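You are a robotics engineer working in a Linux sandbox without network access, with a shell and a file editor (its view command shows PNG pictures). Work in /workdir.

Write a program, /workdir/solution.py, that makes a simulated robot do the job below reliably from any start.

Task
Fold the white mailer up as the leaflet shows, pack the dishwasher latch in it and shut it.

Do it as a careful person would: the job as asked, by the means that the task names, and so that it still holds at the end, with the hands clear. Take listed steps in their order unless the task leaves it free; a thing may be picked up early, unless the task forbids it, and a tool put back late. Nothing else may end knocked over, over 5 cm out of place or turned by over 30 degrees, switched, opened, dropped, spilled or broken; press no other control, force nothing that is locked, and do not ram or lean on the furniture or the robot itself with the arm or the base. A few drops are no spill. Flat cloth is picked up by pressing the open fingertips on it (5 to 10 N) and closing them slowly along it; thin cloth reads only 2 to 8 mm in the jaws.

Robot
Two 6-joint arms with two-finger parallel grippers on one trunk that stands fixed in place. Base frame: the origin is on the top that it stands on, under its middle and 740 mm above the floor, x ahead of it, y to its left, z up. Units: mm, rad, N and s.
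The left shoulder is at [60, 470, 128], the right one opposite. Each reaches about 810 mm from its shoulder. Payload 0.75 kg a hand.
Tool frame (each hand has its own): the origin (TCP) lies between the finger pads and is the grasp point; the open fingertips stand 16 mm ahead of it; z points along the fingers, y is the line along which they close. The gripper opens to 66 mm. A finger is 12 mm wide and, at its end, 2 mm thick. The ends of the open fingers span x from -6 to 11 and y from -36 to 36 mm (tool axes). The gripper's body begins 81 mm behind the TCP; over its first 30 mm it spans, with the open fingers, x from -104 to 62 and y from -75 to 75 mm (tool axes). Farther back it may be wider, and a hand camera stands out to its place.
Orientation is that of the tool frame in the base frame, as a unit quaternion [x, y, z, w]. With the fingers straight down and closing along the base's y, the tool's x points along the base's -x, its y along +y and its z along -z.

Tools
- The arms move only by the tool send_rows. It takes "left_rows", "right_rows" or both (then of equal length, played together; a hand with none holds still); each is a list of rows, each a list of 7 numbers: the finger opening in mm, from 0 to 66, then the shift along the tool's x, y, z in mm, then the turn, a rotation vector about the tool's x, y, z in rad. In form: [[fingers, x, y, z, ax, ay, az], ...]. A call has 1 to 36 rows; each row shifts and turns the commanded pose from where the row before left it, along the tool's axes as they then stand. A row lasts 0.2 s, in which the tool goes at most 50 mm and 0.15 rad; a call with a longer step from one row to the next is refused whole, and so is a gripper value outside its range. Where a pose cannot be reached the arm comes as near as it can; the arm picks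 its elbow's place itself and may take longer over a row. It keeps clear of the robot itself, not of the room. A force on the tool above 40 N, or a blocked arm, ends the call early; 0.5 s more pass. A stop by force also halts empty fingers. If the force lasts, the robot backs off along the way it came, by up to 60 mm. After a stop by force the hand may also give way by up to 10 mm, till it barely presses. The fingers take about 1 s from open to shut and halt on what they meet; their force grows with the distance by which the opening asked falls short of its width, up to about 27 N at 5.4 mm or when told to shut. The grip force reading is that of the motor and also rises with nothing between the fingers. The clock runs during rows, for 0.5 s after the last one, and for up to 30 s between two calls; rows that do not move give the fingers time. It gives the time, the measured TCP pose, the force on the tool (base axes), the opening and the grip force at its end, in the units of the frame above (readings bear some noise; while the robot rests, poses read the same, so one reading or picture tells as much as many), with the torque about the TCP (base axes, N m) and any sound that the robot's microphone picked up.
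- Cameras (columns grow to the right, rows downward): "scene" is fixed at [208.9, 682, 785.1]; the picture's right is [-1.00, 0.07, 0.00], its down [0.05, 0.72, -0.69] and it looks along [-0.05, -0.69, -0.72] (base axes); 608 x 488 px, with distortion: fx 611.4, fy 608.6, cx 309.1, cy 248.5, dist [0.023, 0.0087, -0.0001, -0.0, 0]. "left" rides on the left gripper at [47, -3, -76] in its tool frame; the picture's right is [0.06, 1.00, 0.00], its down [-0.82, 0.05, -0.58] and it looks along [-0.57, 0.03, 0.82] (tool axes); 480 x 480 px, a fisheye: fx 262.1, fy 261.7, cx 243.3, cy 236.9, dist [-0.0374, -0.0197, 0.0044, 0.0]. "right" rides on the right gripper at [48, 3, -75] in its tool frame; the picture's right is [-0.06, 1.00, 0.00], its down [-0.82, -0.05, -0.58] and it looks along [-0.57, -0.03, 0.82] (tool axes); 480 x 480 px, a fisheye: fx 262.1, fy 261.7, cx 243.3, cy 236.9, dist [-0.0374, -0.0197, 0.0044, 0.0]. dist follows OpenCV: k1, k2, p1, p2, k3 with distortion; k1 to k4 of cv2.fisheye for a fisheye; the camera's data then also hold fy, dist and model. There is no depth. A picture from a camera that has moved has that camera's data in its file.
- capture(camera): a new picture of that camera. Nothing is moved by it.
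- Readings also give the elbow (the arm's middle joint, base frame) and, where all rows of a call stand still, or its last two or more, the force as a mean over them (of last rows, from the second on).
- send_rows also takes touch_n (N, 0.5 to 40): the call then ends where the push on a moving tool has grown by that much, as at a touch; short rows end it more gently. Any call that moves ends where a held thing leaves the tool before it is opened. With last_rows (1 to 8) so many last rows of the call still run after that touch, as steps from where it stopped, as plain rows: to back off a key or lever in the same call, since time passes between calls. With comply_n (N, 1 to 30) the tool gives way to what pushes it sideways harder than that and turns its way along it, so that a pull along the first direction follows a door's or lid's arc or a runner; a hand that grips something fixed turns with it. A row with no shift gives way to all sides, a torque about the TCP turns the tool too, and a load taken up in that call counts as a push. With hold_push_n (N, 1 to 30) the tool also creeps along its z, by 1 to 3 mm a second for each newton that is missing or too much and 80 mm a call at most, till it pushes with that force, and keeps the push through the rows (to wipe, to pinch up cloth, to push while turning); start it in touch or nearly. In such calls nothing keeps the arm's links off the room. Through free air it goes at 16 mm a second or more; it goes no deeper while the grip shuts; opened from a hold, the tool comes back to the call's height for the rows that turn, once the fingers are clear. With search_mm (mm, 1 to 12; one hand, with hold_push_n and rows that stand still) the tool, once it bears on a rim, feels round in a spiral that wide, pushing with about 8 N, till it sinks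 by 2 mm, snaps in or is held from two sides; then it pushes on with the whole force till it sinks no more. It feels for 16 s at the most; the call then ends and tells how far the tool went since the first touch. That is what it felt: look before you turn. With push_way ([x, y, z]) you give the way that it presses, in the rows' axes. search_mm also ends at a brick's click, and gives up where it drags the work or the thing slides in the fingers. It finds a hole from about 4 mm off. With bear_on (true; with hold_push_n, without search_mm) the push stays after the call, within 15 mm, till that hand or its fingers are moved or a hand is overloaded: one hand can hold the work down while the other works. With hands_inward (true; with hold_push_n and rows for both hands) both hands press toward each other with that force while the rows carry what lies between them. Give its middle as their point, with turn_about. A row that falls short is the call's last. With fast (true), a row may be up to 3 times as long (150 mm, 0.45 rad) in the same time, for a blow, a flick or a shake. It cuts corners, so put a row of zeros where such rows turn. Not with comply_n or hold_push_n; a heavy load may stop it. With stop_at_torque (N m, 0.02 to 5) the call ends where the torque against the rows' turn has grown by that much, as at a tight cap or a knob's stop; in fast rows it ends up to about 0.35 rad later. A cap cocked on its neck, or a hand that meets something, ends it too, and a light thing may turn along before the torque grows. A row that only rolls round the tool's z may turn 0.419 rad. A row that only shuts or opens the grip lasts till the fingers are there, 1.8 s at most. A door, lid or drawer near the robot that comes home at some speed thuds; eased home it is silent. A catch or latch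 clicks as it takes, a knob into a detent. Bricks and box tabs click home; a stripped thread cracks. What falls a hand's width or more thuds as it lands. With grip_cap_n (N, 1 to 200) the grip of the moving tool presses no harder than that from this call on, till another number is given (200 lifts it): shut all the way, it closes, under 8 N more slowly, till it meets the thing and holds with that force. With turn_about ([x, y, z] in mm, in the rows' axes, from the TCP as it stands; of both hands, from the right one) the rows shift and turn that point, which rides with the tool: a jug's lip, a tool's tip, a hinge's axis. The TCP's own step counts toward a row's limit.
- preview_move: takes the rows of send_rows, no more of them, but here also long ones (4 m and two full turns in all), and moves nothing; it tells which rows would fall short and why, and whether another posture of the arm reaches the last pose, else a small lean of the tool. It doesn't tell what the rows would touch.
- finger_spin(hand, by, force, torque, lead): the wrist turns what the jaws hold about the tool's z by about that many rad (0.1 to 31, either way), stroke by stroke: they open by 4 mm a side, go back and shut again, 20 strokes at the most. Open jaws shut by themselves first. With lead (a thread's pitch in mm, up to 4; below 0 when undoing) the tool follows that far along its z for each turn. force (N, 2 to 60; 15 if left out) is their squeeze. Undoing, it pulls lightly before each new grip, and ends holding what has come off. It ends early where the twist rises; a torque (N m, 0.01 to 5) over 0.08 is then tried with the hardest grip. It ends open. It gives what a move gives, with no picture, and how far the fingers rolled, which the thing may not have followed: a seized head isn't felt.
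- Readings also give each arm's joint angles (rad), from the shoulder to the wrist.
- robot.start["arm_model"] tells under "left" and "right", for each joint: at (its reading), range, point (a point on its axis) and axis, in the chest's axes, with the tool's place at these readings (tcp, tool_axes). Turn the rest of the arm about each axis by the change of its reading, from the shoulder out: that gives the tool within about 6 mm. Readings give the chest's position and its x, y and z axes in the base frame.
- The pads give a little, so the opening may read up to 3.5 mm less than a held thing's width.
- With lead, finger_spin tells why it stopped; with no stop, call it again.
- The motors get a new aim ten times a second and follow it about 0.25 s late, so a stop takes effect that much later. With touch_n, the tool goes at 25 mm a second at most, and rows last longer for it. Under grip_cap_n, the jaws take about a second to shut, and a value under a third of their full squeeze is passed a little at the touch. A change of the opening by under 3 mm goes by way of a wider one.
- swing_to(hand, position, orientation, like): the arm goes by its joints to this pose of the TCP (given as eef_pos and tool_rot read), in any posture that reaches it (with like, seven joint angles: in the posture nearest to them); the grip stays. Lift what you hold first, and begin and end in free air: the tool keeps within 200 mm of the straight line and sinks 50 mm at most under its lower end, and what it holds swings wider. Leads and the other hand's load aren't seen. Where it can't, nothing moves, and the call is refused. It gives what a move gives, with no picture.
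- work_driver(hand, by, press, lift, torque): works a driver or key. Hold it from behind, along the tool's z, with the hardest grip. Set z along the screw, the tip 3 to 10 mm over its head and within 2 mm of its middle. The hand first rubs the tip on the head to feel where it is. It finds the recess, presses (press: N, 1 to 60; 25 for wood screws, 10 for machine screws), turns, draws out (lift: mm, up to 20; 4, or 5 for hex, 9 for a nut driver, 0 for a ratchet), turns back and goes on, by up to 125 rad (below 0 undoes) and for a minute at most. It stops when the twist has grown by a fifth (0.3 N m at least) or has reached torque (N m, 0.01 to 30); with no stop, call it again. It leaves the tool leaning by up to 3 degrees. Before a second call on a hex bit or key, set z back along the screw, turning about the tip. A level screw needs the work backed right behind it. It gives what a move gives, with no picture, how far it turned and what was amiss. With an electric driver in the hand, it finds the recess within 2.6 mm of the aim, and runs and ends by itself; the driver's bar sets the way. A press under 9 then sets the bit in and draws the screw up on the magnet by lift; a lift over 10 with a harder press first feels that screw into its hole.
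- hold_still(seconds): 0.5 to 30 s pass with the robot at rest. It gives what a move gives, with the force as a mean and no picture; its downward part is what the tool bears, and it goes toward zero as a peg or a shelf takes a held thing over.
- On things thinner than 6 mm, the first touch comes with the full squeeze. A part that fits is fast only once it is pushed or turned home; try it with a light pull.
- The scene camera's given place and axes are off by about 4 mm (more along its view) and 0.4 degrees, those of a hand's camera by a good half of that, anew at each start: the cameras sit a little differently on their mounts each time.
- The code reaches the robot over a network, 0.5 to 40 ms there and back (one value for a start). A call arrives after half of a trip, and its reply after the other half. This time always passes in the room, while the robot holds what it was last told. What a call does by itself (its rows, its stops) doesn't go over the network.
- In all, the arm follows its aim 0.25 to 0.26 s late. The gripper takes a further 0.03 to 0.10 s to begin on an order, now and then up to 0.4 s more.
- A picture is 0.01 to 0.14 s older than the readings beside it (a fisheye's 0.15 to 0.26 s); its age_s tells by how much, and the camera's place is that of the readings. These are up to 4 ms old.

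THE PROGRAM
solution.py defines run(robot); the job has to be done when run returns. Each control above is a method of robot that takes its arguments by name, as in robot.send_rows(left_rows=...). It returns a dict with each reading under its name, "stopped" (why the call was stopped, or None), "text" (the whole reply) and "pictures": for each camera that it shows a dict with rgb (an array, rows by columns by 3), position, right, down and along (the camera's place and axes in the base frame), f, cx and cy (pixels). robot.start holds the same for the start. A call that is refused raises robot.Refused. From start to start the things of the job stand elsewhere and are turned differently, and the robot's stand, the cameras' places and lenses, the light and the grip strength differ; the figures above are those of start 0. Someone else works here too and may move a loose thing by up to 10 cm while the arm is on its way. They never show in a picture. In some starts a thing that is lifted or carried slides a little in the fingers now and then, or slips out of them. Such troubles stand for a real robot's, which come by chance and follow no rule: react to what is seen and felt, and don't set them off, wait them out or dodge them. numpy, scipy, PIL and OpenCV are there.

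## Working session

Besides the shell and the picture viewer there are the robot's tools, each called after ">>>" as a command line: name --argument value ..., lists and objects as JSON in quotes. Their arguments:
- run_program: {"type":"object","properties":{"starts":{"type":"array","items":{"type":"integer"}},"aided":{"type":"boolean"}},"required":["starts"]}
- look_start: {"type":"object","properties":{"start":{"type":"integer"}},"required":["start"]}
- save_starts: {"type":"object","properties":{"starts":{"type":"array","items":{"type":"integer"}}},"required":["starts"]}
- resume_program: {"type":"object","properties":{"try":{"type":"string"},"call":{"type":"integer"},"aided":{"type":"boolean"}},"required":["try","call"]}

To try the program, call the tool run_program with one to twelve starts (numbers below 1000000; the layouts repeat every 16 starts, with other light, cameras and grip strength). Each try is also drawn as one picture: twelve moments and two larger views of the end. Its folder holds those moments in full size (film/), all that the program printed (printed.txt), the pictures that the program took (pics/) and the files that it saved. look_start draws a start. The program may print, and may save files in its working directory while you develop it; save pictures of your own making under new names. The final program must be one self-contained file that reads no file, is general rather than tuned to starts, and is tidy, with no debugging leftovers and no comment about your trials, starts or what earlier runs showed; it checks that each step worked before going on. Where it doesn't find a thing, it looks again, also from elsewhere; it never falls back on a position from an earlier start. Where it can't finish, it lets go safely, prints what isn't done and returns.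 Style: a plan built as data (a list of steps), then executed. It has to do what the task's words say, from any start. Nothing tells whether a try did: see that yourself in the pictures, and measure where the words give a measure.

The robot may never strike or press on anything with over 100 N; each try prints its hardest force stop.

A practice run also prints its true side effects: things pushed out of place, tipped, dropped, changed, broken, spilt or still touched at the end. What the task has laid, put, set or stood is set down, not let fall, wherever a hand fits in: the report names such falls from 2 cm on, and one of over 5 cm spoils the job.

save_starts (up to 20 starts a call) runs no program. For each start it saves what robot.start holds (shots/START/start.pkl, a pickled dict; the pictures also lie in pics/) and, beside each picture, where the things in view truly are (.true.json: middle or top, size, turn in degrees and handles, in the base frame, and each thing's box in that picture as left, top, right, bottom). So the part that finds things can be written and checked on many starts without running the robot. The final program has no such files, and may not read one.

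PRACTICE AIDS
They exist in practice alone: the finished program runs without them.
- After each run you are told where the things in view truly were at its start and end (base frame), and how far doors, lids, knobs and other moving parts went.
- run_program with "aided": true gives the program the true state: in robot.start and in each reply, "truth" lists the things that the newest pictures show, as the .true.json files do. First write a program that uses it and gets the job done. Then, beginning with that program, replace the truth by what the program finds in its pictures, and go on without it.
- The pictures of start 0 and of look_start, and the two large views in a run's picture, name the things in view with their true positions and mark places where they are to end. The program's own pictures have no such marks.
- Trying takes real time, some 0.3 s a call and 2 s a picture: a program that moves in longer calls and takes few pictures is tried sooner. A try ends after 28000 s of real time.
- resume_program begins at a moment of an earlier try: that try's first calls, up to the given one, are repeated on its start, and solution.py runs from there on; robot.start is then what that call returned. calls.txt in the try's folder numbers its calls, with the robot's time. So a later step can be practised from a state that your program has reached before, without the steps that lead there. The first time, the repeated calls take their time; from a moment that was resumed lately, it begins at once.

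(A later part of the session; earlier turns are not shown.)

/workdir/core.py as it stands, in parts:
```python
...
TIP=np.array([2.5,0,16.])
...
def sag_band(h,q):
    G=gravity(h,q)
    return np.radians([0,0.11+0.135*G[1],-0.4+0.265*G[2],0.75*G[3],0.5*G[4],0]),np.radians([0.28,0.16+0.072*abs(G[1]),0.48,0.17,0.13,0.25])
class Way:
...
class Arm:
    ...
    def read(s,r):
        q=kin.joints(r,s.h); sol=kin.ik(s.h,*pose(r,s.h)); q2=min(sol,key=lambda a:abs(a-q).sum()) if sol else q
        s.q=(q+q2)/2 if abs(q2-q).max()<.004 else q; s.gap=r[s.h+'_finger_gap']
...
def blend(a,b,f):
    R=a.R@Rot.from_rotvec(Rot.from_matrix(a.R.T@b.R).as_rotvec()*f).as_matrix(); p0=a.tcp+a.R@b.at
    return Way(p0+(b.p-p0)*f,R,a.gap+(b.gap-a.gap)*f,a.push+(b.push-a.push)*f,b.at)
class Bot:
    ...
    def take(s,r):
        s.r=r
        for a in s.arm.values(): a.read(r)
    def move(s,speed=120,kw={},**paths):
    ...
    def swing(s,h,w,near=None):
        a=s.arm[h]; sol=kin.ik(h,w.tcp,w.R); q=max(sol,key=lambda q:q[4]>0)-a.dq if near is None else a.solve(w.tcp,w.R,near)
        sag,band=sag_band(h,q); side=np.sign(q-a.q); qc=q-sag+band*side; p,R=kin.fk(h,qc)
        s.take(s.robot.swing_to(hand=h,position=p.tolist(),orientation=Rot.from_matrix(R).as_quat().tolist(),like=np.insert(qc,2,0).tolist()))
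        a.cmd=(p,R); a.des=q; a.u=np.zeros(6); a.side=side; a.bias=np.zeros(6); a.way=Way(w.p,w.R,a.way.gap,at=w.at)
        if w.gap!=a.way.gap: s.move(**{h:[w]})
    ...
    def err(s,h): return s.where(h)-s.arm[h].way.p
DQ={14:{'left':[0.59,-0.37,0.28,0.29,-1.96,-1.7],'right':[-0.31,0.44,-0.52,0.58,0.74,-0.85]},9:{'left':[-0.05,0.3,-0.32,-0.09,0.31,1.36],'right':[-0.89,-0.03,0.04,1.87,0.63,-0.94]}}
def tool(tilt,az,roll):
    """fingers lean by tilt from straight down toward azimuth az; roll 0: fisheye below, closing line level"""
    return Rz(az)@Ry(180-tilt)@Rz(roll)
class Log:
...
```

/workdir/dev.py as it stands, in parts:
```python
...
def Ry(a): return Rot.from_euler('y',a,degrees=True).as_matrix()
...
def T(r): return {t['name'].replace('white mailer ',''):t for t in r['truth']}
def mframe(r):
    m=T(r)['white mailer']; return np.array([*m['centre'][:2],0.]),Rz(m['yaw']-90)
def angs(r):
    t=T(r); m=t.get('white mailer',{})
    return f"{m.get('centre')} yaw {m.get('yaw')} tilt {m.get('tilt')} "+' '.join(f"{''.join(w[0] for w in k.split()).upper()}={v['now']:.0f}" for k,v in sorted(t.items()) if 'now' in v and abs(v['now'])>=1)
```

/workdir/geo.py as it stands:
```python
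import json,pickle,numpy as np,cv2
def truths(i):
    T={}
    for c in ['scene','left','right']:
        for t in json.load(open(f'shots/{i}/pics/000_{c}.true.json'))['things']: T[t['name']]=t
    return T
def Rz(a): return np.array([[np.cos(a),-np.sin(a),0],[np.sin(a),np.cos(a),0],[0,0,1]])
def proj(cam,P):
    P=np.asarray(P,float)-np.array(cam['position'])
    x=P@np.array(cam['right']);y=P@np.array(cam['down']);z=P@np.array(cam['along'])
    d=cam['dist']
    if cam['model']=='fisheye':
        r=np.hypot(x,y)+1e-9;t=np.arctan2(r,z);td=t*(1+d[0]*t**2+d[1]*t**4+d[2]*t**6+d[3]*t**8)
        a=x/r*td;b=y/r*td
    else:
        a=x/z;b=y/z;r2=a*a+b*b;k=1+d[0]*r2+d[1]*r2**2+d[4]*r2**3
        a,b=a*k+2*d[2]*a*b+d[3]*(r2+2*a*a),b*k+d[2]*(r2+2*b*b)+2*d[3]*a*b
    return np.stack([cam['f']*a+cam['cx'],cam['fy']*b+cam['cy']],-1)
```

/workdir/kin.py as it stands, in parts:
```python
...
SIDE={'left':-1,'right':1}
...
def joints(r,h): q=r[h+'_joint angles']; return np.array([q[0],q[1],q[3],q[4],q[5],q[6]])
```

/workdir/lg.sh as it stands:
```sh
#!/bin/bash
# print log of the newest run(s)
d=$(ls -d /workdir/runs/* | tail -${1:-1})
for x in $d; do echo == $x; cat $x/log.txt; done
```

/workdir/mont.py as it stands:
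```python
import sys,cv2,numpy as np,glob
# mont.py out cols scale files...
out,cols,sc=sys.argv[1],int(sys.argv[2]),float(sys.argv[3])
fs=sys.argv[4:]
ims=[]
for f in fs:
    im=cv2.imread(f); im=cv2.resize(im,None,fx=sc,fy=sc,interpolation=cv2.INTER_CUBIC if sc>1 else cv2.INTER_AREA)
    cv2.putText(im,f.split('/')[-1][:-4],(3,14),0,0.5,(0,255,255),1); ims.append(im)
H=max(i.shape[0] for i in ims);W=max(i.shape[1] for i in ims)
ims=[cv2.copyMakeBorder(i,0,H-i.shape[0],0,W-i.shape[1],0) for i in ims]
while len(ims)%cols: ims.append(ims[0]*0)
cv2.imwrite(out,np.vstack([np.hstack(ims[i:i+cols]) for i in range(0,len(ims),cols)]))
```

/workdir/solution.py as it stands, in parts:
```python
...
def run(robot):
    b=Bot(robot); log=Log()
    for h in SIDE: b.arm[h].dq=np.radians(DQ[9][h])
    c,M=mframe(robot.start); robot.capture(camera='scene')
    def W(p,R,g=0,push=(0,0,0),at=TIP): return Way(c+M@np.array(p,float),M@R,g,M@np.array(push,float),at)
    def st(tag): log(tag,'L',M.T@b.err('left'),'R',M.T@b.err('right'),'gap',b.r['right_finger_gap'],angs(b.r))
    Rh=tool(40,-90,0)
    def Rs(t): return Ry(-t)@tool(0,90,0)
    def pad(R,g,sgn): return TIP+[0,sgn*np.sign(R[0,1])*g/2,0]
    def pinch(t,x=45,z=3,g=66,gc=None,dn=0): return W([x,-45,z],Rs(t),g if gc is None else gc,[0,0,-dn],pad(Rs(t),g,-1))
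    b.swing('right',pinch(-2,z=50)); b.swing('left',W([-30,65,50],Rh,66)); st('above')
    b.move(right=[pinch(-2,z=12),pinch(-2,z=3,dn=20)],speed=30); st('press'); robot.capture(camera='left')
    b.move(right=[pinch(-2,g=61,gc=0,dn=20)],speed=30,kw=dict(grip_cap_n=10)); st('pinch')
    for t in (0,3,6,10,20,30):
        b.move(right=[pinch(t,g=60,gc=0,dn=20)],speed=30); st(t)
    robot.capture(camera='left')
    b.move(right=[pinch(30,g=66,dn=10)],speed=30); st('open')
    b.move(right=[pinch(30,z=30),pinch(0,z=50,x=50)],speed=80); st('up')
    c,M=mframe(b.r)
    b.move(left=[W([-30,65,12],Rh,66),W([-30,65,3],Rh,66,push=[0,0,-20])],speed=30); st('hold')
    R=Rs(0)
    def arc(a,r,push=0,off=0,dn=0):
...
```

>>> run_program --starts '[9]' --aided true

```text
start 9: the program ran to its end; ended at 115 s after 92 calls; force stops 0; side effects: mailer is still touched; picture: runs/013_start9/film.png
truly, at the start (base frame, mm): white mailer middle [239.0, -42.0, 2.0], turned 101.0 degrees; dishwasher latch middle [283.0, 200.0, 12.0], turned 150.0 degrees; white mailer inside top [235.0, -43.0, 3.0], turned 101.0 degrees; white mailer left front ear middle [340.0, -138.0, 2.0], turned to -0.0 degrees (shut 90.0, open 0.0); white mailer left outer wall middle [262.0, -159.0, 2.0], turned to -0.0 degrees (shut 90.0, open 0.0); white mailer front wall middle [319.0, -26.0, 2.0], turned to 0.0 degrees (shut 90.0, open 0.0); white mailer left wall top middle [268.0, -187.0, 2.0], turned to 0.0 degrees (shut 90.0, open 0.0); white mailer left inner wall middle [273.0, -215.0, 2.0], turned to 0.0 degrees (shut 90.0, open 0.0); white mailer left back ear middle [182.0, -170.0, 2.0], turned to 0.0 degrees (shut 90.0, open 0.0); white mailer right front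 ear middle [295.0, 86.0, 2.0], turned to -0.0 degrees (shut 90.0, open 0.0); white mailer back wall middle [158.0, -58.0, 2.0], turned to -0.0 degrees (shut 90.0, open 0.0); white mailer right inner wall middle [204.0, 131.0, 2.0], turned to 0.0 degrees (shut 90.0, open 0.0); white mailer right wall top middle [209.0, 103.0, 2.0], turned to 0.0 degrees (shut 90.0, open 0.0); white mailer right outer wall middle [215.0, 75.0, 2.0], turned to -0.0 degrees (shut 90.0, open 0.0); white mailer left lid wing middle [98.0, -173.0, 2.0], turned to 0.0 degrees (shut 90.0, open 0.0); white mailer lid middle [79.0, -74.0, 2.0], turned to -0.0 degrees (shut 90.0, open 0.0)
truly, at the end (base frame, mm): white mailer middle [259.0, -35.0, 2.0], turned 101.0 degrees; dishwasher latch middle [283.0, 200.0, 12.0], turned 150.0 degrees; white mailer inside top [256.0, -36.0, 3.0], turned 101.0 degrees; white mailer right outer wall middle [237.0, 82.0, 2.0], turned to 0.1 degrees (shut 90.0, open 0.0); white mailer right back ear middle [158.0, 62.0, 2.0], turned to 0.2 degrees (shut 90.0, open 0.0); white mailer right wall top middle [231.0, 110.0, 2.0], turned to -0.0 degrees (shut 90.0, open 0.0); white mailer left outer wall middle [282.0, -152.0, 2.0], turned to -0.0 degrees (shut 90.0, open 0.0); white mailer back wall middle [179.0, -51.0, 2.0], turned to -0.0 degrees (shut 90.0, open 0.0); white mailer front wall middle [340.0, -19.0, 2.0], turned to 0.1 degrees (shut 90.0, open 0.0); white mailer right inner wall middle [226.0, 138.0, 2.0], turned to -0.0 degrees (shut 90.0, open 0.0); white mailer left front ear middle [361.0, -132.0, 2.0], turned to 0.0 degrees (shut 90.0, open 0.0); white mailer left wall top middle [288.0, -180.0, 2.0], turned to 0.0 degrees (shut 90.0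, open 0.0); white mailer right front ear middle [317.0, 93.0, 2.0], turned to 0.0 degrees (shut 90.0, open 0.0); white mailer left back ear middle [202.0, -163.0, 2.0], turned to 0.0 degrees (shut 90.0, open 0.0); white mailer left inner wall middle [293.0, -208.0, 2.0], turned to 0.0 degrees (shut 90.0, open 0.0); white mailer right lid wing middle [79.0, 32.0, 2.0], turned to 0.1 degrees (shut 90.0, open 0.0)
truly, parts that move: white mailer left front ear turns from 90 (shut) to 0 (open) degrees: -0 at the start, -0 to -0 on the way, 0 at the end; white mailer left outer wall turns from 90 (shut) to 0 (open) degrees: -0 at the start, -0 to 0.1 on the way, -0 at the end; white mailer front wall turns from 90 (shut) to 0 (open) degrees: 0 at the start, 0 to 10.8 on the way, 0.1 at the end; white mailer left wall top turns from 90 (shut) to 0 (open) degrees: 0 at the start, 0 to 0 on the way, 0 at the end; white mailer left inner wall turns from 90 (shut) to 0 (open) degrees: 0 at the start, 0 to 0 on the way, 0 at the end; white mailer left back ear turns from 90 (shut) to 0 (open) degrees: 0 at the start, 0 to 0 on the way, 0 at the end; white mailer right front ear turns from 90 (shut) to 0 (open) degrees: -0 at the start, -0 to -0 on the way, 0 at the end; white mailer back wall turns from 90 (shut) to 0 (open) degrees: -0 at the start, -0 to 0.1 on the way, -0 at the end
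```

```bash
cd /workdir && ./lg.sh; ls runs/013*/pics
```

```text
== /workdir/runs/013_start9
above L [-0.   0.  -0.6] R [-0.1 -0.4 -1. ] gap 65.9 [239.0, -42.0, 2.0] yaw 101.0 tilt 0 
press L [-0.1  0.3 -0.5] R [-2.3 -2.5 -0.7] gap 65.9 [239.0, -42.0, 2.0] yaw 101.0 tilt 0 
pinch L [-0.9  0.5 -0.1] R [-0.4 -2.5 -0.5] gap 64.0 [239.0, -42.0, 2.0] yaw 101.0 tilt 0 
0 L [-0.9  0.5 -0.1] R [ 0.2 -2.6 -0.5] gap 64.0 [239.0, -42.0, 2.0] yaw 101.0 tilt 0 FW=3
3 L [-0.9  0.5 -0.1] R [-0.4 -2.5 -0.3] gap 63.7 [239.0, -42.0, 2.0] yaw 101.0 tilt 0 FW=7
6 L [-0.9  0.5 -0.1] R [-0.5 -2.4 -0.3] gap 63.7 [239.0, -42.0, 2.0] yaw 101.0 tilt 0 FW=11
10 L [-1.   1.2 -0.4] R [-5.7 -2.4 -0.9] gap 50.9 [239.0, -42.0, 2.0] yaw 101.0 tilt 0 
20 L [-1.   1.2 -0.4] R [-10.2  -2.6  -4.9] gap 27.8 [244.0, -40.0, 2.0] yaw 101.0 tilt 0 
30 L [-1.   1.2 -0.4] R [-10.1  -5.6 -11.4] gap 0.6 [251.0, -41.0, 2.0] yaw 102.0 tilt 0 
open L [-1.   1.  -0.2] R [ 2.6 -5.1  0.9] gap 65.9 [243.0, -41.0, 2.0] yaw 101.0 tilt 0 
up L [-1.   1.  -0.2] R [0.5 0.1 0.9] gap 65.9 [243.0, -42.0, 2.0] yaw 101.0 tilt 0 
hold L [-0.4  3.   2.5] R [-0.   0.5  0.7] gap 65.9 [243.0, -42.0, 2.0] yaw 101.0 tilt 0 
down L [-0.6  2.5  2.9] R [-0.5  0.5 -0.3] gap 65.9 [243.0, -42.0, 2.0] yaw 101.0 tilt 0 
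in L [-0.6  2.4  2.9] R [ 0.5 -2.3 -0.9] gap 65.9 [243.0, -42.0, 2.0] yaw 101.0 tilt 0 
10 L [-0.6  2.4  2.9] R [-5.5 -0.6 -3.7] gap 65.9 [243.0, -42.0, 2.0] yaw 101.0 tilt 0 
20 L [-0.6  2.4  3. ] R [-4.2 -1.4 -4.2] gap 65.9 [243.0, -42.0, 2.0] yaw 101.0 tilt 0 
30 L [-0.6  2.4  3. ] R [-3.7 -0.7 -3.6] gap 65.9 [243.0, -42.0, 2.0] yaw 101.0 tilt 0 
40 L [-0.6  2.4  3. ] R [-2.8 -1.2 -3.4] gap 65.9 [243.0, -42.0, 2.0] yaw 101.0 tilt 0 
50 L [-0.6  2.4  3. ] R [-1.2 -0.8 -2.4] gap 65.9 [243.0, -42.0, 2.0] yaw 101.0 tilt 0 
60 L [-0.6  2.4  3. ] R [-0.  -1.  -1.7] gap 65.9 [243.0, -42.0, 2.0] yaw 101.0 tilt 0 
80 L [-0.6  2.4  3.1] R [ 0.6 -0.4 -0.4] gap 65.9 [243.0, -42.0, 2.0] yaw 101.0 tilt 0 
90 L [-0.6  2.4  3.1] R [ 0.5 -0.6 -0.3] gap 65.9 [243.0, -42.0, 2.0] yaw 101.0 tilt 0 
released L [-0.6  2.4  3. ] R [ 1.5 -0.4  0.3] gap 65.9 [243.0, -42.0, 2.0] yaw 101.0 tilt 0 
110 L [-0.6  2.4  3. ] R [ 1.8 -0.4  0. ] gap 65.9 [243.0, -42.0, 2.0] yaw 101.0 tilt 0 
120 L [-0.6  2.4  3. ] R [ 5.5 -2.8  1.3] gap 65.9 [243.0, -42.0, 2.0] yaw 101.0 tilt 0 
released L [-0.6  2.4  3. ] R [1.1 0.1 0.2] gap 65.9 [243.0, -42.0, 2.0] yaw 101.0 tilt 0 
124 L [-0.6  2.2  2.7] R [ 6.8 -3.   2.7] gap 65.9 [243.0, -42.0, 2.0] yaw 101.0 tilt 0 
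134 L [-0.6  2.2  2.7] R [10.7 -4.5  4.5] gap 65.9 [243.0, -42.0, 2.0] yaw 101.0 tilt 0 
140 L [-0.6  2.2  2.7] R [11.7 -6.   5.6] gap 65.9 [243.0, -42.0, 2.0] yaw 101.0 tilt 0 
released L [-0.6  2.2  2.8] R [ 1.2 -0.4  0.6] gap 65.9 [243.0, -42.0, 2.0] yaw 101.0 tilt 0 
143 L [-0.6  2.1  2.5] R [12.8 -6.4  7. ] gap 65.9 [243.0, -42.0, 2.0] yaw 101.0 tilt 0 
153 L [-0.6  2.5  2.1] R [15.6 -7.   8.3] gap 65.9 [243.0, -42.0, 2.0] yaw 101.0 tilt 0 
155 L [-0.6  2.5  2.1] R [16.4 -6.9  8.7] gap 65.9 [243.0, -42.0, 2.0] yaw 101.0 tilt 0 
released L [-0.6  2.4  2.6] R [1.7 0.  0.9] gap 65.9 [243.0, -42.0, 2.0] yaw 101.0 tilt 0 
159 L [-0.6  2.1  2.5] R [ 2.3 -1.5  0.4] gap 65.9 [243.0, -42.0, 2.0] yaw 101.0 tilt 0 
169 L [-0.6  2.5  2.2] R [ 0.3 -0.4 -0.1] gap 65.9 [243.0, -42.0, 2.0] yaw 101.0 tilt 0 
released L [22.5  4.8  3.3] R [-20.1  -4.7 -27.3] gap 65.9 [256.0, -37.0, 2.0] yaw 102.0 tilt 0 
166 L [19.6  4.8  2.3] R [20.2 -6.2 14.9] gap 65.9 [255.0, -37.0, 2.0] yaw 101.0 tilt 0 
176 L [19.6  4.7  2.6] R [-0.6  0.8  0.5] gap 65.9 [255.0, -37.0, 2.0] yaw 101.0 tilt 0 
180 L [19.6  4.7  2.7] R [-1.6  1.6  1.2] gap 65.9 [255.0, -37.0, 2.0] yaw 101.0 tilt 0 
released L [24.3  5.2  3.3] R [-21.6  -5.9 -28.4] gap 65.9 [259.0, -36.0, 2.0] yaw 101.0 tilt 0 
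wait L [27.3  4.8  4. ] R [-18.5  -5.4 -28.1] gap 65.9 [259.0, -35.0, 2.0] yaw 101.0 tilt 0 
wait L [28.2  5.   4. ] R [-17.5  -5.4 -28.3] gap 65.9 [259.0, -35.0, 2.0] yaw 101.0 tilt 0 
000_left.json
000_left.png
000_right.json
000_right.png
000_scene.json
000_scene.png
001_scene.json
001_scene.png
006_left.json
006_left.png
016_left.json
016_left.png
046_scene.json
046_scene.png
047_left.json
047_left.png
088_scene.json
088_scene.png
089_left.json
089_left.png
```

```bash
cd /workdir && r=runs/013_start9/pics; python mont.py tmp/a.png 3 1 $r/006_left.png $r/016_left.png $r/047_left.png $r/046_scene.png $r/088_scene.png $r/089_left.png
```

```text
(no output)
```

View /workdir/tmp/a.png

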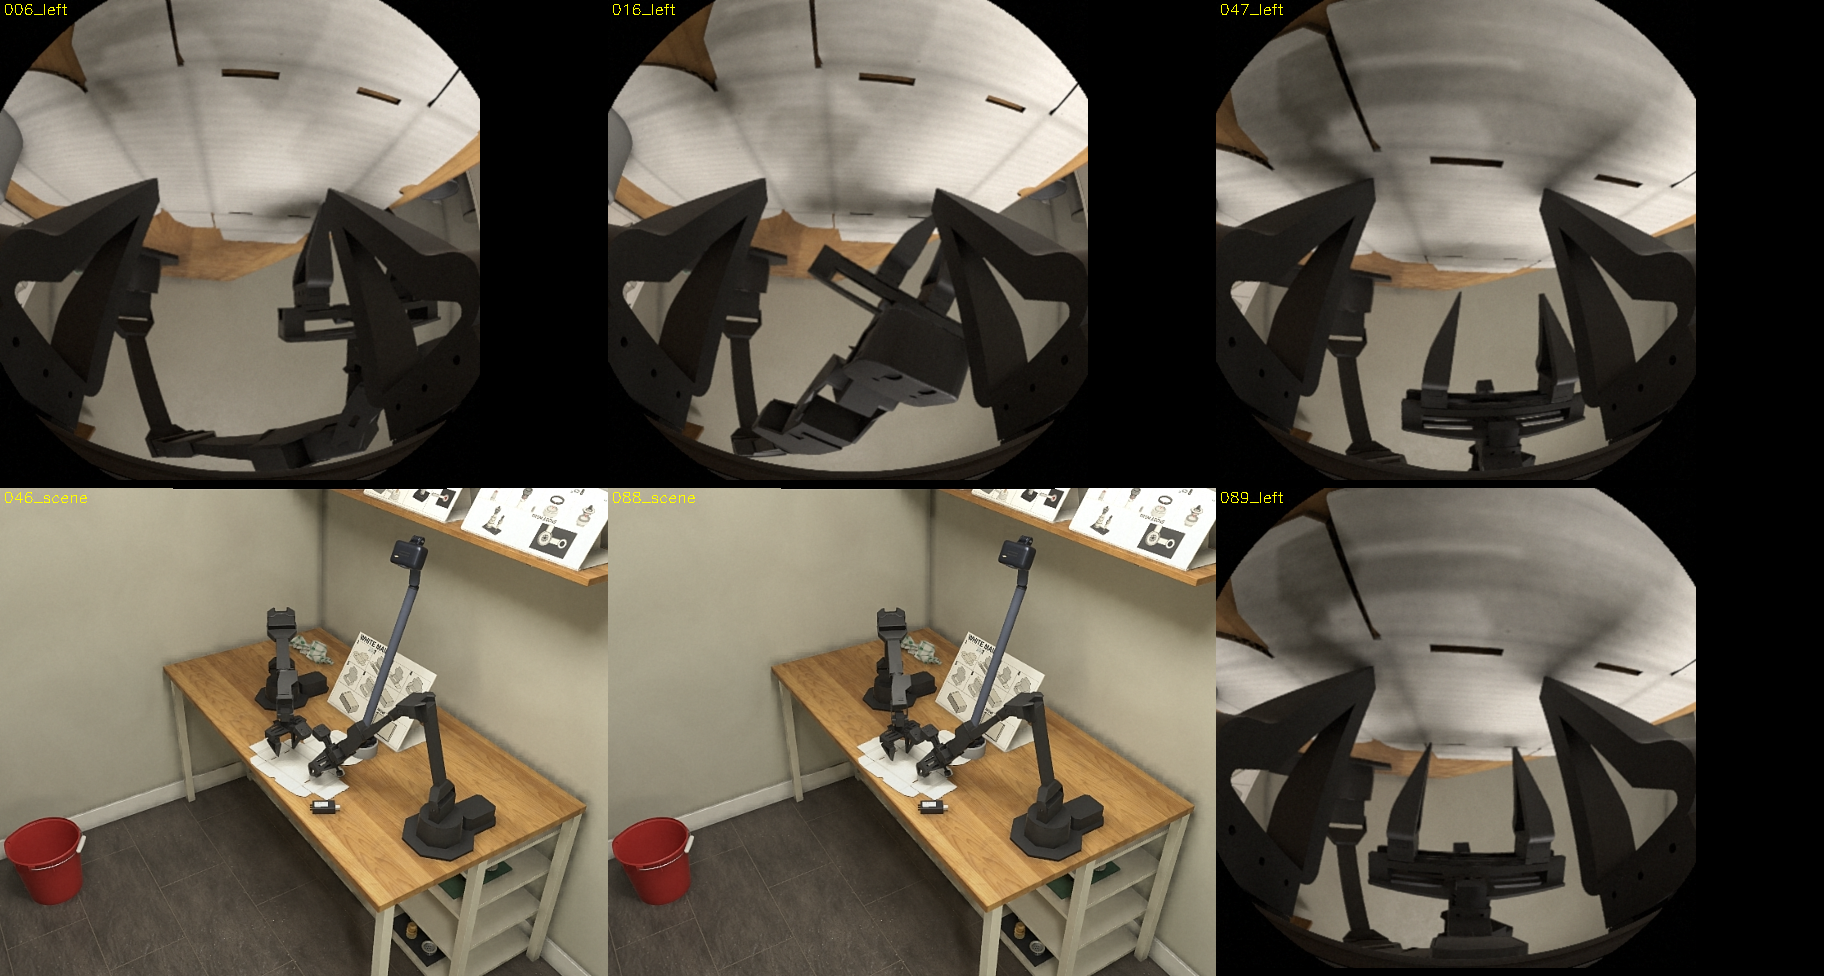

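```bash
cd /workdir
cat > coll.py <<'EOF'
"""offline clearance model of the two hands"""
import numpy as np, kin
def boxes(gap):
    B={'rail':((-35,-75,-105),(25,75,-72)),'block':((-112,-30,-140),(-35,30,-79)),'eye':((25,-20,-110),(66,20,-66)),'wrist':((-35,-35,-235),(35,35,-105))}
    for s in(1,-1):
        for k,d in enumerate(range(0,88,8)):
            w=min(6+d*.29,26); a=gap/2+d*.07; t=gap/2+2+min(d,70)*.42; y=sorted((s*a,s*t))
            B[f'finger{s}_{k}']=((2.5-w,y[0],16-d-8),(2.5+w,y[1],16-d))
    return list(B),np.array(list(B.values()),float)
def cloud(gap):
    names,B=boxes(gap); P=[];N=[]
    for n,(a,b) in zip(names,B):
        g=np.stack(np.meshgrid(*[np.linspace(a[i],b[i],max(2,int((b[i]-a[i])/10)+2)) for i in range(3)]),-1).reshape(-1,3)
        g=g[((g==a)|(g==b)).any(1)]; P.append(g); N+=[n]*len(g)
    return np.vstack(P),np.array(N)
_C={}
def cl(gap):
    k=int(gap/3+.5)*3
    if k not in _C: _C[k]=(*cloud(k),*boxes(k))
    return _C[k]
def sdf(P,B):
    c=B.mean(1); h=(B[:,1]-B[:,0])/2; d=abs(P[:,None]-c)-h
    return np.linalg.norm(np.maximum(d,0),axis=2)+np.minimum(d.max(2),0)
def hands(pl,Rl,gl,pr,Rr,gr):
    P,N,_,_=cl(gl); _,_,names,B=cl(gr)
    Q=(P@Rl.T+pl-pr)@Rr; k=np.linalg.norm(Q-[0,0,-90],axis=1)<220
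    if not k.any(): return 99,''
    d=sdf(Q[k],B); i,j=np.unravel_index(d.argmin(),d.shape); return d[i,j],f'L.{N[k][i]}-R.{names[j]}'
def table(p,R,g):
    P,N,_,_=cl(g); k=P[:,2]<-15; z=P[k]@R[2]+p[2]; return z.min(),N[k][z.argmin()]
EOF
cat > dry.py <<'EOF'
"""dry.py START : runs solution.py against a fake robot (kinematics only)"""
import sys,json,pickle,runpy,os,numpy as np,kin,core,coll
from scipy.spatial.transform import Rotation as Rot
from geo import truths
class Fake:
    class Refused(Exception): pass
    def __init__(s,i):
        s.start=pickle.load(open(f'/workdir/shots/{i}/start.pkl','rb')); s.start['truth']=list(truths(i).values()); s.r=dict(s.start); s.n=0; s.t=0; s.r['dry']=s.start['dry']=True
        s.q={h:kin.joints(s.r,h) for h in kin.SIDE}; s.cmd={h:kin.fk(h,s.q[h]-core.sag_band(h,s.q[h])[0]) for h in kin.SIDE}
        s.dq={h:np.radians(core.DQ.get(i,{}).get(h,np.zeros(6))) for h in kin.SIDE}
    def set(s,h,near=None):
        sol=kin.ik(h,*s.cmd[h])
        if not sol: print('cmd out of reach',h,s.cmd[h][0]); return
        q=min(sol,key=lambda a:abs(a-(s.q[h] if near is None else near)).sum()); q=q+core.sag_band(h,q)[0]; s.q[h]=q; p,R=kin.fk(h,q)
        s.r[h+'_eef_pos']=p.tolist(); s.r[h+'_tool_rot']=Rot.from_matrix(R).as_quat().tolist(); s.r[h+'_joint angles']=np.insert(q,2,0).tolist()
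    def clear(s):
        a=[(*kin.fk(h,s.q[h]+s.dq[h]),s.r[h+'_finger_gap']) for h in kin.SIDE]; return coll.hands(*a[0],*a[1])
    def send_rows(s,**kw):
        s.n+=1; worst=(99,'')
        for i in range(max(len(kw.get(h+'_rows',[])) for h in kin.SIDE)):
          for h in kin.SIDE:
            if h+'_rows' in kw:
                r=kw[h+'_rows'][i]
                assert np.linalg.norm(r[1:4])<=50 and np.linalg.norm(r[4:])<=.15,r
                p,R=s.cmd[h]; s.cmd[h]=(p+R@r[1:4],R@Rot.from_rotvec(r[4:]).as_matrix()); s.set(h); s.r[h+'_finger_gap']=r[0]
          worst=min(worst,s.clear())
        if worst[0]<12: print('call',s.n,'hands near %.0f %s'%worst)
        return dict(s.r)
    def swing_to(s,hand,position,orientation,like=None):
        s.n+=1; s.cmd[hand]=(np.array(position),Rot.from_quat(orientation).as_matrix()); s.set(hand,np.delete(like,2) if like else None)
        if s.clear()[0]<12: print('swing',s.n,'hands near %.0f %s'%s.clear())
        return dict(s.r)
    def capture(s,camera): return dict(s.r)
    def hold_still(s,seconds): return dict(s.r)
f=Fake(int(sys.argv[1])); run=runpy.run_path('/workdir/solution.py')['run']; os.chdir('/workdir/tmp'); run(f); print('dry ok',f.n,'calls')
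EOF
python dry.py 9 | tail -22
```

```text
call 63 hands near -4 L.block-R.block
call 64 hands near -6 L.block-R.block
call 65 hands near -6 L.block-R.block
call 66 hands near -9 L.block-R.block
call 67 hands near -16 L.block-R.block
call 68 hands near -18 L.block-R.block
call 69 hands near -22 L.block-R.block
call 70 hands near -22 L.block-R.block
call 71 hands near 4 L.block-R.block
call 72 hands near -2 L.block-R.block
call 73 hands near -2 L.block-R.block
call 74 hands near -3 L.block-R.block
call 75 hands near -6 L.block-R.block
call 76 hands near -6 L.block-R.block
call 77 hands near -7 L.block-R.block
call 78 hands near -12 L.block-R.block
call 79 hands near -17 L.block-R.block
call 80 hands near -22 L.block-R.block
call 81 hands near -22 L.block-R.block
call 82 hands near -22 L.block-R.block
call 83 hands near -22 L.block-R.block
dry ok 83 calls
```

```bash
cd /workdir && python - <<'EOF'
s=open('solution.py').read()
s=s.replace("Ry(-t)@tool(0,90,0)","Ry(-t)@tool(0,-90,0)").replace("Rh=tool(40,-90,0)","Rh=tool(20,-90,180)").replace("grip_cap_n=10","grip_cap_n=20").replace("dn=20","dn=28").replace("-45,","-55,")
s=s.replace("for t in (0,3,6,10,20,30):","for t in (3,6,10,15,20,25,30):").replace("'gap',b.r['right_finger_gap'],","'gap',b.r['right_finger_gap'],b.r['right_finger_force'],")
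open('solution.py','w').write(s)
EOF
python dry.py 9 | tail -22
```

```text
dry ok 84 calls
```

>>> run_program --starts '[9]' --aided true

```text
start 9: the program ran to its end; ended at 116 s after 93 calls; force stops 0; side effects: mailer is still touched; mailer back is still touched; picture: runs/014_start9/film.png
truly, at the start (base frame, mm): white mailer middle [239.0, -42.0, 2.0], turned 101.0 degrees; dishwasher latch middle [283.0, 200.0, 12.0], turned 150.0 degrees; white mailer inside top [235.0, -43.0, 3.0], turned 101.0 degrees; white mailer left front ear middle [340.0, -138.0, 2.0], turned to -0.0 degrees (shut 90.0, open 0.0); white mailer left outer wall middle [262.0, -159.0, 2.0], turned to -0.0 degrees (shut 90.0, open 0.0); white mailer front wall middle [319.0, -26.0, 2.0], turned to 0.0 degrees (shut 90.0, open 0.0); white mailer left wall top middle [268.0, -187.0, 2.0], turned to 0.0 degrees (shut 90.0, open 0.0); white mailer left inner wall middle [273.0, -215.0, 2.0], turned to 0.0 degrees (shut 90.0, open 0.0); white mailer left back ear middle [182.0, -170.0, 2.0], turned to 0.0 degrees (shut 90.0, open 0.0); white mailer right front ear middle [295.0, 86.0, 2.0], turned to -0.0 degrees (shut 90.0, open 0.0); white mailer back wall middle [158.0, -58.0, 2.0], turned to -0.0 degrees (shut 90.0, open 0.0); white mailer right inner wall middle [204.0, 131.0, 2.0], turned to 0.0 degrees (shut 90.0, open 0.0); white mailer right wall top middle [209.0, 103.0, 2.0], turned to 0.0 degrees (shut 90.0, open 0.0); white mailer right outer wall middle [215.0, 75.0, 2.0], turned to -0.0 degrees (shut 90.0, open 0.0); white mailer left lid wing middle [98.0, -173.0, 2.0], turned to 0.0 degrees (shut 90.0, open 0.0); white mailer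 lid middle [79.0, -74.0, 2.0], turned to -0.0 degrees (shut 90.0, open 0.0)
truly, at the end (base frame, mm): white mailer middle [223.0, -46.0, 2.0], turned 98.0 degrees; dishwasher latch middle [283.0, 200.0, 12.0], turned 150.0 degrees; white mailer inside top [219.0, -47.0, 3.0], turned 98.0 degrees; white mailer right outer wall middle [208.0, 72.0, 2.0], turned to 0.1 degrees (shut 90.0, open 0.0); white mailer right back ear middle [128.0, 56.0, 2.0], turned to 0.1 degrees (shut 90.0, open 0.0); white mailer right wall top middle [204.0, 100.0, 2.0], turned to -0.0 degrees (shut 90.0, open 0.0); white mailer front wall middle [304.0, -35.0, 4.0], turned to 6.5 degrees (shut 90.0, open 0.0); white mailer back wall middle [142.0, -57.0, 2.0], turned to 0.0 degrees (shut 90.0, open 0.0); white mailer left front ear middle [319.0, -149.0, 4.0], turned to 0.0 degrees (shut 90.0, open 0.0); white mailer right inner wall middle [200.0, 128.0, 2.0], turned to -0.0 degrees (shut 90.0, open 0.0); white mailer left outer wall middle [239.0, -164.0, 2.0], turned to 0.2 degrees (shut 90.0, open 0.0); white mailer right front ear middle [288.0, 78.0, 4.0], turned to 0.1 degrees (shut 90.0, open 0.0); white mailer left wall top middle [243.0, -193.0, 2.0], turned to -0.1 degrees (shut 90.0, open 0.0); white mailer right lid wing middle [48.0, 31.0, 2.0], turned to 0.0 degrees (shut 90.0, open 0.0); white mailer left inner wall middle [247.0, -221.0, 2.0], turned to -0.1 degrees (shut 90.0, open 0.0); white mailer lid middle [62.0, -68.0, 2.0], turned to 0.0 degrees (shut 90.0, open 0.0)
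truly, parts that move: white mailer left front ear turns from 90 (shut) to 0 (open) degrees: -0 at the start, -0 to 0.1 on the way, 0 at the end; white mailer left outer wall turns from 90 (shut) to 0 (open) degrees: -0 at the start, -0 to 0.8 on the way, 0.2 at the end; white mailer front wall turns from 90 (shut) to 0 (open) degrees: 0 at the start, 0 to 22.6 on the way, 6.5 at the end; white mailer left wall top turns from 90 (shut) to 0 (open) degrees: 0 at the start, -0.1 to 0 on the way, -0.1 at the end; white mailer left inner wall turns from 90 (shut) to 0 (open) degrees: 0 at the start, -0.1 to 0 on the way, -0.1 at the end; white mailer left back ear turns from 90 (shut) to 0 (open) degrees: 0 at the start, 0 to 0 on the way, 0 at the end; white mailer right front ear turns from 90 (shut) to 0 (open) degrees: -0 at the start, -0 to 0.1 on the way, 0.1 at the end; white mailer back wall turns from 90 (shut) to 0 (open) degrees: -0 at the start, -0.2 to 0.1 on the way, 0 at the end
```

```bash
cd /workdir && ./lg.sh
```

```text
== /workdir/runs/014_start9
above L [ 0.3 -0.1  0.1] R [-0.2 -0.4 -0.7] gap 65.9 0.0 [239.0, -42.0, 2.0] yaw 101.0 tilt 0 
press L [-0.   1.2 -3. ] R [-3.1 -2.7 -0.5] gap 65.9 0.0 [239.0, -42.0, 2.0] yaw 101.0 tilt 0 
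pinch L [-0.8  1.8 -3.8] R [-0.4 -3.9 -0.1] gap 43.8 18.2 [230.0, -43.0, 2.0] yaw 100.0 tilt 0 FW=2
3 L [-0.8  1.8 -3.9] R [-0.5 -3.9 -0.3] gap 43.8 18.0 [230.0, -43.0, 2.0] yaw 100.0 tilt 0 FW=6
6 L [-0.8  1.8 -3.9] R [-0.6 -4.  -0.5] gap 43.8 17.7 [230.0, -43.0, 2.0] yaw 100.0 tilt 0 FW=10
10 L [-0.9  2.2 -4.3] R [-0.7 -4.3 -0.5] gap 43.5 18.3 [230.0, -43.0, 2.0] yaw 100.0 tilt 0 FW=13
15 L [-0.9  2.2 -4.4] R [-0.8 -4.1 -0.5] gap 43.5 17.9 [230.0, -43.0, 2.0] yaw 100.0 tilt 0 FW=18
20 L [-0.9  2.3 -4.4] R [-1.1 -3.8 -0.8] gap 43.5 17.5 [230.0, -43.0, 2.0] yaw 100.0 tilt 0 FW=23
25 L [-1.   2.1 -4.4] R [-12.   -7.2 -10.6] gap 6.1 0.0 [235.0, -44.0, 2.0] yaw 100.0 tilt 0 FW=2
30 L [-1.   2.1 -4.4] R [-11.4  -7.5 -13.9] gap 0.0 5.1 [238.0, -44.0, 2.0] yaw 100.0 tilt 0 FW=3
open L [-1.1  2.2 -4.5] R [ 3.1 -6.   0.4] gap 65.3 0.1 [227.0, -44.0, 2.0] yaw 99.0 tilt 0 FW=4
up L [-1.1  2.2 -4.5] R [ 0.9 -1.  -0.8] gap 65.9 0.1 [226.0, -44.0, 2.0] yaw 99.0 tilt 0 FW=4
hold L [-1.1  3.8  0. ] R [ 0.7 -0.6 -0.1] gap 65.9 0.1 [226.0, -44.0, 2.0] yaw 99.0 tilt 0 FW=4
down L [-1.   3.4  0.1] R [-1.5  0.1 -1. ] gap 65.9 0.1 [226.0, -44.0, 2.0] yaw 99.0 tilt 0 FW=4
in L [-1.1  4.  -0.2] R [-0.3 -2.  -0.6] gap 65.9 0.1 [225.0, -44.0, 2.0] yaw 99.0 tilt 0 FW=5
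10 L [-1.1  4.  -0.1] R [ 0.2 -3.2 -2.6] gap 65.9 0.1 [225.0, -45.0, 2.0] yaw 99.0 tilt 0 FW=8
20 L [-1.2  3.9 -0.1] R [ 0.4 -5.1 -5.1] gap 65.9 0.1 [224.0, -46.0, 2.0] yaw 98.0 tilt 0 FW=14
30 L [-1.6  3.9 -0.1] R [-4.8 -0.7 -4.1] gap 65.9 0.1 [223.0, -46.0, 2.0] yaw 97.0 tilt 0 FW=6
40 L [-1.6  3.9 -0.1] R [-2.5 -2.  -3.8] gap 65.9 0.0 [223.0, -46.0, 2.0] yaw 97.0 tilt 0 FW=6
50 L [-1.6  3.9 -0.1] R [-1.5 -2.1 -2.6] gap 65.9 0.0 [223.0, -46.0, 2.0] yaw 98.0 tilt 0 FW=6
60 L [-1.6  3.9 -0.1] R [-1.6 -1.8 -1.6] gap 65.9 0.0 [223.0, -46.0, 2.0] yaw 98.0 tilt 0 FW=6
80 L [-1.9  3.6 -0.3] R [ 0.4 -1.5 -1.7] gap 65.9 0.0 [223.0, -46.0, 2.0] yaw 98.0 tilt 0 FW=6
90 L [-1.9  3.6 -0.3] R [-0.3 -1.2 -0.5] gap 65.9 0.1 [223.0, -46.0, 2.0] yaw 98.0 tilt 0 FW=6
released L [-1.9  3.6 -0.3] R [ 0.5 -1.8 -0.3] gap 65.9 0.1 [223.0, -46.0, 2.0] yaw 98.0 tilt 0 FW=6
110 L [-1.9  3.6 -0.3] R [-0.1 -0.8 -0.7] gap 65.9 0.0 [223.0, -46.0, 2.0] yaw 98.0 tilt 0 FW=6
120 L [-1.9  3.6 -0.3] R [ 0.2 -0.8 -0.2] gap 65.9 0.0 [223.0, -46.0, 2.0] yaw 98.0 tilt 0 FW=6
released L [-1.6  3.7 -0. ] R [ 0.6 -1.1 -0.6] gap 65.9 0.2 [223.0, -46.0, 2.0] yaw 98.0 tilt 0 FW=6
124 L [-1.6  3.7 -0. ] R [-0.3  0.  -0.1] gap 65.9 0.0 [223.0, -46.0, 2.0] yaw 98.0 tilt 0 FW=6
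134 L [-1.6  3.7 -0. ] R [ 0.2 -0.2 -0.8] gap 65.9 0.0 [223.0, -46.0, 2.0] yaw 98.0 tilt 0 FW=6
140 L [-1.6  3.6 -0. ] R [-0.2 -1.4 -1.8] gap 65.9 0.1 [223.0, -46.0, 2.0] yaw 98.0 tilt 0 FW=6
released L [-1.6  3.6 -0. ] R [ 0.2 -0.8  0.4] gap 65.9 0.1 [223.0, -46.0, 2.0] yaw 98.0 tilt 0 FW=6
143 L [-1.6  3.6 -0. ] R [-0.  -0.5 -0.9] gap 65.9 0.1 [223.0, -46.0, 2.0] yaw 98.0 tilt 0 FW=6
153 L [-1.6  3.6 -0. ] R [-0.2 -0.5 -0.9] gap 65.9 0.0 [223.0, -46.0, 2.0] yaw 98.0 tilt 0 FW=6
155 L [-1.6  3.6 -0. ] R [ 0.5 -0.6 -0.8] gap 65.9 0.0 [223.0, -46.0, 2.0] yaw 98.0 tilt 0 FW=6
released L [-1.6  3.6 -0. ] R [ 0.8 -1.1 -0.1] gap 65.9 0.2 [223.0, -46.0, 2.0] yaw 98.0 tilt 0 FW=6
159 L [-1.5  3.4  0. ] R [ 0.3 -1.1 -1.1] gap 65.9 0.0 [223.0, -46.0, 2.0] yaw 98.0 tilt 0 FW=6
169 L [-1.5  3.4  0. ] R [-0.3 -1.1 -1. ] gap 65.9 0.1 [223.0, -46.0, 2.0] yaw 98.0 tilt 0 FW=6
released L [-1.5  3.4  0. ] R [0.5 0.5 0.8] gap 65.9 0.1 [223.0, -46.0, 2.0] yaw 98.0 tilt 0 FW=6
166 L [-1.5  3.4  0. ] R [ 0.4 -0.2 -0.9] gap 65.9 0.1 [223.0, -46.0, 2.0] yaw 98.0 tilt 0 FW=6
176 L [-1.5  3.4  0. ] R [ 0.5 -0.1 -0. ] gap 65.9 0.0 [223.0, -46.0, 2.0] yaw 98.0 tilt 0 FW=6
180 L [-1.5  3.4  0. ] R [ 0.4 -0.4  1.4] gap 65.9 0.1 [223.0, -46.0, 2.0] yaw 98.0 tilt 0 FW=6
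released L [-1.5  3.4  0. ] R [ 0.8 -0.1 -0.5] gap 65.9 0.2 [223.0, -46.0, 2.0] yaw 98.0 tilt 0 FW=6
wait L [-1.5  3.3  0. ] R [2.3 0.4 0.6] gap 65.9 0.0 [223.0, -46.0, 2.0] yaw 98.0 tilt 0 FW=6
wait L [-1.5  3.3  0. ] R [2.4 0.6 0.6] gap 65.9 0.0 [223.0, -46.0, 2.0] yaw 98.0 tilt 0 FW=6
```

```bash
cd /workdir
cat > solution.py <<'EOF'
import os,sys
sys.path.insert(0,'/workdir')
from core import *
def run(robot):
    b=Bot(robot); log=Log()
    for h in SIDE: b.arm[h].dq=np.radians(DQ[9][h])
    c,M=mframe(robot.start); robot.capture(camera='scene')
    def W(p,R,g=0,push=(0,0,0),at=TIP): return Way(c+M@np.array(p,float),M@R,g,M@np.array(push,float),at)
    def st(tag): log(tag,'L',M.T@b.err('left'),'R',M.T@b.err('right'),'F',M.T@b.r['right_ft_force'],angs(b.r))
    def Rs(t): return Ry(-t)@tool(0,90,0)
    def pad(R,g,sgn): return TIP+[0,sgn*np.sign(R[0,1])*g/2,0]
    def pinch(t,x=45,z=3,g=66,gc=None,dn=0): return W([x,50,z],Rs(t),g if gc is None else gc,[0,0,-dn],pad(Rs(t),g,-1))
    Ru=tool(45,135,90); R0=tool(0,180,90)
    def arc(a,r,push=0,off=0,R=Ru,tan=0):
        a=np.radians(a); u=np.array([np.cos(a),0,np.sin(a)]); n=np.array([np.sin(a),0,-np.cos(a)])
        return W(np.array([56.5,-60,1.5])+r*u+off*n,R,66,-push*u-tan*n,pad(R,66,1))
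    b.swing('left',pinch(-2,z=50)); b.swing('right',arc(30,75)); st('above')
    b.move(left=[pinch(-2,z=12),pinch(-2,z=3,dn=20)],right=[arc(10,65),arc(1,62)],speed=30); st('press')
    b.move(left=[pinch(-2,g=61,gc=0,dn=20)],speed=30,kw=dict(grip_cap_n=10)); st('pinch')
    b.move(left=[pinch(4,g=61,gc=0,dn=20)],speed=30); st('lift')
    b.move(right=[arc(1,48)],speed=30); st('under'); robot.capture(camera='right')
    b.move(right=[arc(4,48,2)],speed=30); st('touch')
    b.move(left=[pinch(4,g=66,dn=5)],speed=30); st('open')
    Rh=tool(20,-90,180)
    b.move(left=[pinch(0,z=35,x=48),W([-30,60,30],Rh,66)],speed=80); st('away')
    b.move(left=[W([-30,60,10],Rh,66),W([-30,60,3],Rh,66,push=[0,0,-25])],speed=30); st('hold')
    def Rb(f): return blend(Way([0,0,0],Ru),Way([0,0,0],R0),f).R
    for a in (10,20,30,40,50,60,70,80):
        b.move(right=[arc(a,48-max(0,a-20)/6,max(0,4-a/10),1.5,Rb(max(0,a-30)/50),tan=4)],speed=30); st(a)
    a0=80
    for top in (90,120,140,155,170,185):
        for a in range(a0+10,top+9,10):
            b.move(right=[arc(min(a,top),40,0,1.5,R0,tan=6)],speed=50)
            if a>top-20: st(min(a,top))
        if top in(120,170): robot.capture(camera='scene'); robot.capture(camera='right')
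        a0=int(top*.4)-5
        b.move(right=[arc(a,40,0,0,R0) for a in range(top,70,-10)]+[arc(a0,55,R=R0)],speed=60); st('released')
    for i in range(2): b.take(robot.hold_still(seconds=10)); st('wait')
EOF
python dry.py 9 | tail -22
```

```text
call 8 hands near 10 L.eye-R.finger1_4
call 9 hands near 12 L.eye-R.finger1_6
call 50 hands near 12 L.eye-R.block
call 51 hands near 3 L.eye-R.block
call 52 hands near 1 L.eye-R.block
call 53 hands near 9 L.eye-R.block
call 62 hands near 3 L.eye-R.block
call 63 hands near 1 L.eye-R.block
call 64 hands near 1 L.eye-R.block
call 65 hands near -0 L.eye-R.block
call 66 hands near -2 L.eye-R.block
call 74 hands near 9 L.eye-R.block
call 75 hands near 2 L.eye-R.block
call 76 hands near 1 L.eye-R.block
call 77 hands near -1 L.eye-R.block
call 78 hands near -1 L.eye-R.block
call 79 hands near -2 L.eye-R.block
call 80 hands near -4 L.eye-R.block
dry ok 80 calls
```

```bash
cd /workdir && sed -i 's/Ru=tool(45,135,90); R0=tool(0,180,90)/Ru=tool(45,135,-90); R0=tool(0,180,-90)/' solution.py && python dry.py 9 | tail -22
```

```text
call 8 hands near 10 L.eye-R.finger-1_4
call 9 hands near 12 L.eye-R.finger-1_7
dry ok 80 calls
```

>>> run_program --starts '[9]' --aided true

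```text
start 9: the program ran to its end; ended at 108 s after 88 calls; force stops 0; side effects: mailer is still touched; mailer back is still touched; picture: runs/015_start9/film.png
truly, at the start (base frame, mm): white mailer middle [239.0, -42.0, 2.0], turned 101.0 degrees; dishwasher latch middle [283.0, 200.0, 12.0], turned 150.0 degrees; white mailer inside top [235.0, -43.0, 3.0], turned 101.0 degrees; white mailer left front ear middle [340.0, -138.0, 2.0], turned to -0.0 degrees (shut 90.0, open 0.0); white mailer left outer wall middle [262.0, -159.0, 2.0], turned to -0.0 degrees (shut 90.0, open 0.0); white mailer front wall middle [319.0, -26.0, 2.0], turned to 0.0 degrees (shut 90.0, open 0.0); white mailer left wall top middle [268.0, -187.0, 2.0], turned to 0.0 degrees (shut 90.0, open 0.0); white mailer left inner wall middle [273.0, -215.0, 2.0], turned to 0.0 degrees (shut 90.0, open 0.0); white mailer left back ear middle [182.0, -170.0, 2.0], turned to 0.0 degrees (shut 90.0, open 0.0); white mailer right front ear middle [295.0, 86.0, 2.0], turned to -0.0 degrees (shut 90.0, open 0.0); white mailer back wall middle [158.0, -58.0, 2.0], turned to -0.0 degrees (shut 90.0, open 0.0); white mailer right inner wall middle [204.0, 131.0, 2.0], turned to 0.0 degrees (shut 90.0, open 0.0); white mailer right wall top middle [209.0, 103.0, 2.0], turned to 0.0 degrees (shut 90.0, open 0.0); white mailer right outer wall middle [215.0, 75.0, 2.0], turned to -0.0 degrees (shut 90.0, open 0.0); white mailer left lid wing middle [98.0, -173.0, 2.0], turned to 0.0 degrees (shut 90.0, open 0.0); white mailer lid middle [79.0, -74.0, 2.0], turned to -0.0 degrees (shut 90.0, open 0.0)
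truly, at the end (base frame, mm): white mailer middle [231.0, -41.0, 2.0], turned 99.0 degrees; dishwasher latch middle [283.0, 200.0, 12.0], turned 150.0 degrees; white mailer inside top [228.0, -42.0, 3.0], turned 99.0 degrees; white mailer right outer wall middle [212.0, 76.0, 2.0], turned to 0.2 degrees (shut 90.0, open 0.0); white mailer right back ear middle [133.0, 58.0, 2.0], turned to 0.2 degrees (shut 90.0, open 0.0); white mailer right wall top middle [207.0, 105.0, 2.0], turned to -0.0 degrees (shut 90.0, open 0.0); white mailer left front ear middle [330.0, -141.0, 2.0], turned to -0.0 degrees (shut 90.0, open 0.0); white mailer back wall middle [150.0, -55.0, 2.0], turned to 0.0 degrees (shut 90.0, open 0.0); white mailer front wall middle [312.0, -28.0, 2.0], turned to 1.2 degrees (shut 90.0, open 0.0); white mailer left outer wall middle [251.0, -159.0, 2.0], turned to 0.0 degrees (shut 90.0, open 0.0); white mailer right inner wall middle [203.0, 133.0, 2.0], turned to -0.0 degrees (shut 90.0, open 0.0); white mailer right front ear middle [292.0, 85.0, 2.0], turned to 0.0 degrees (shut 90.0, open 0.0); white mailer left wall top middle [256.0, -187.0, 2.0], turned to -0.0 degrees (shut 90.0, open 0.0); white mailer right lid wing middle [53.0, 31.0, 2.0], turned to 0.1 degrees (shut 90.0, open 0.0); white mailer left inner wall middle [260.0, -215.0, 2.0], turned to -0.0 degrees (shut 90.0, open 0.0); white mailer lid middle [71.0, -68.0, 2.0], turned to -0.0 degrees (shut 90.0, open 0.0)
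truly, parts that move: white mailer left front ear turns from 90 (shut) to 0 (open) degrees: -0 at the start, -0 to -0 on the way, -0 at the end; white mailer left outer wall turns from 90 (shut) to 0 (open) degrees: -0 at the start, -0 to -0 on the way, 0 at the end; white mailer front wall turns from 90 (shut) to 0 (open) degrees: 0 at the start, 0 to 8.1 on the way, 1.2 at the end; white mailer left wall top turns from 90 (shut) to 0 (open) degrees: 0 at the start, 0 to 0 on the way, -0 at the end; white mailer left inner wall turns from 90 (shut) to 0 (open) degrees: 0 at the start, 0 to 0 on the way, -0 at the end; white mailer left back ear turns from 90 (shut) to 0 (open) degrees: 0 at the start, 0 to 0 on the way, 0 at the end; white mailer right front ear turns from 90 (shut) to 0 (open) degrees: -0 at the start, -0 to -0 on the way, 0 at the end; white mailer back wall turns from 90 (shut) to 0 (open) degrees: -0 at the start, -0 to -0 on the way, 0 at the end
```

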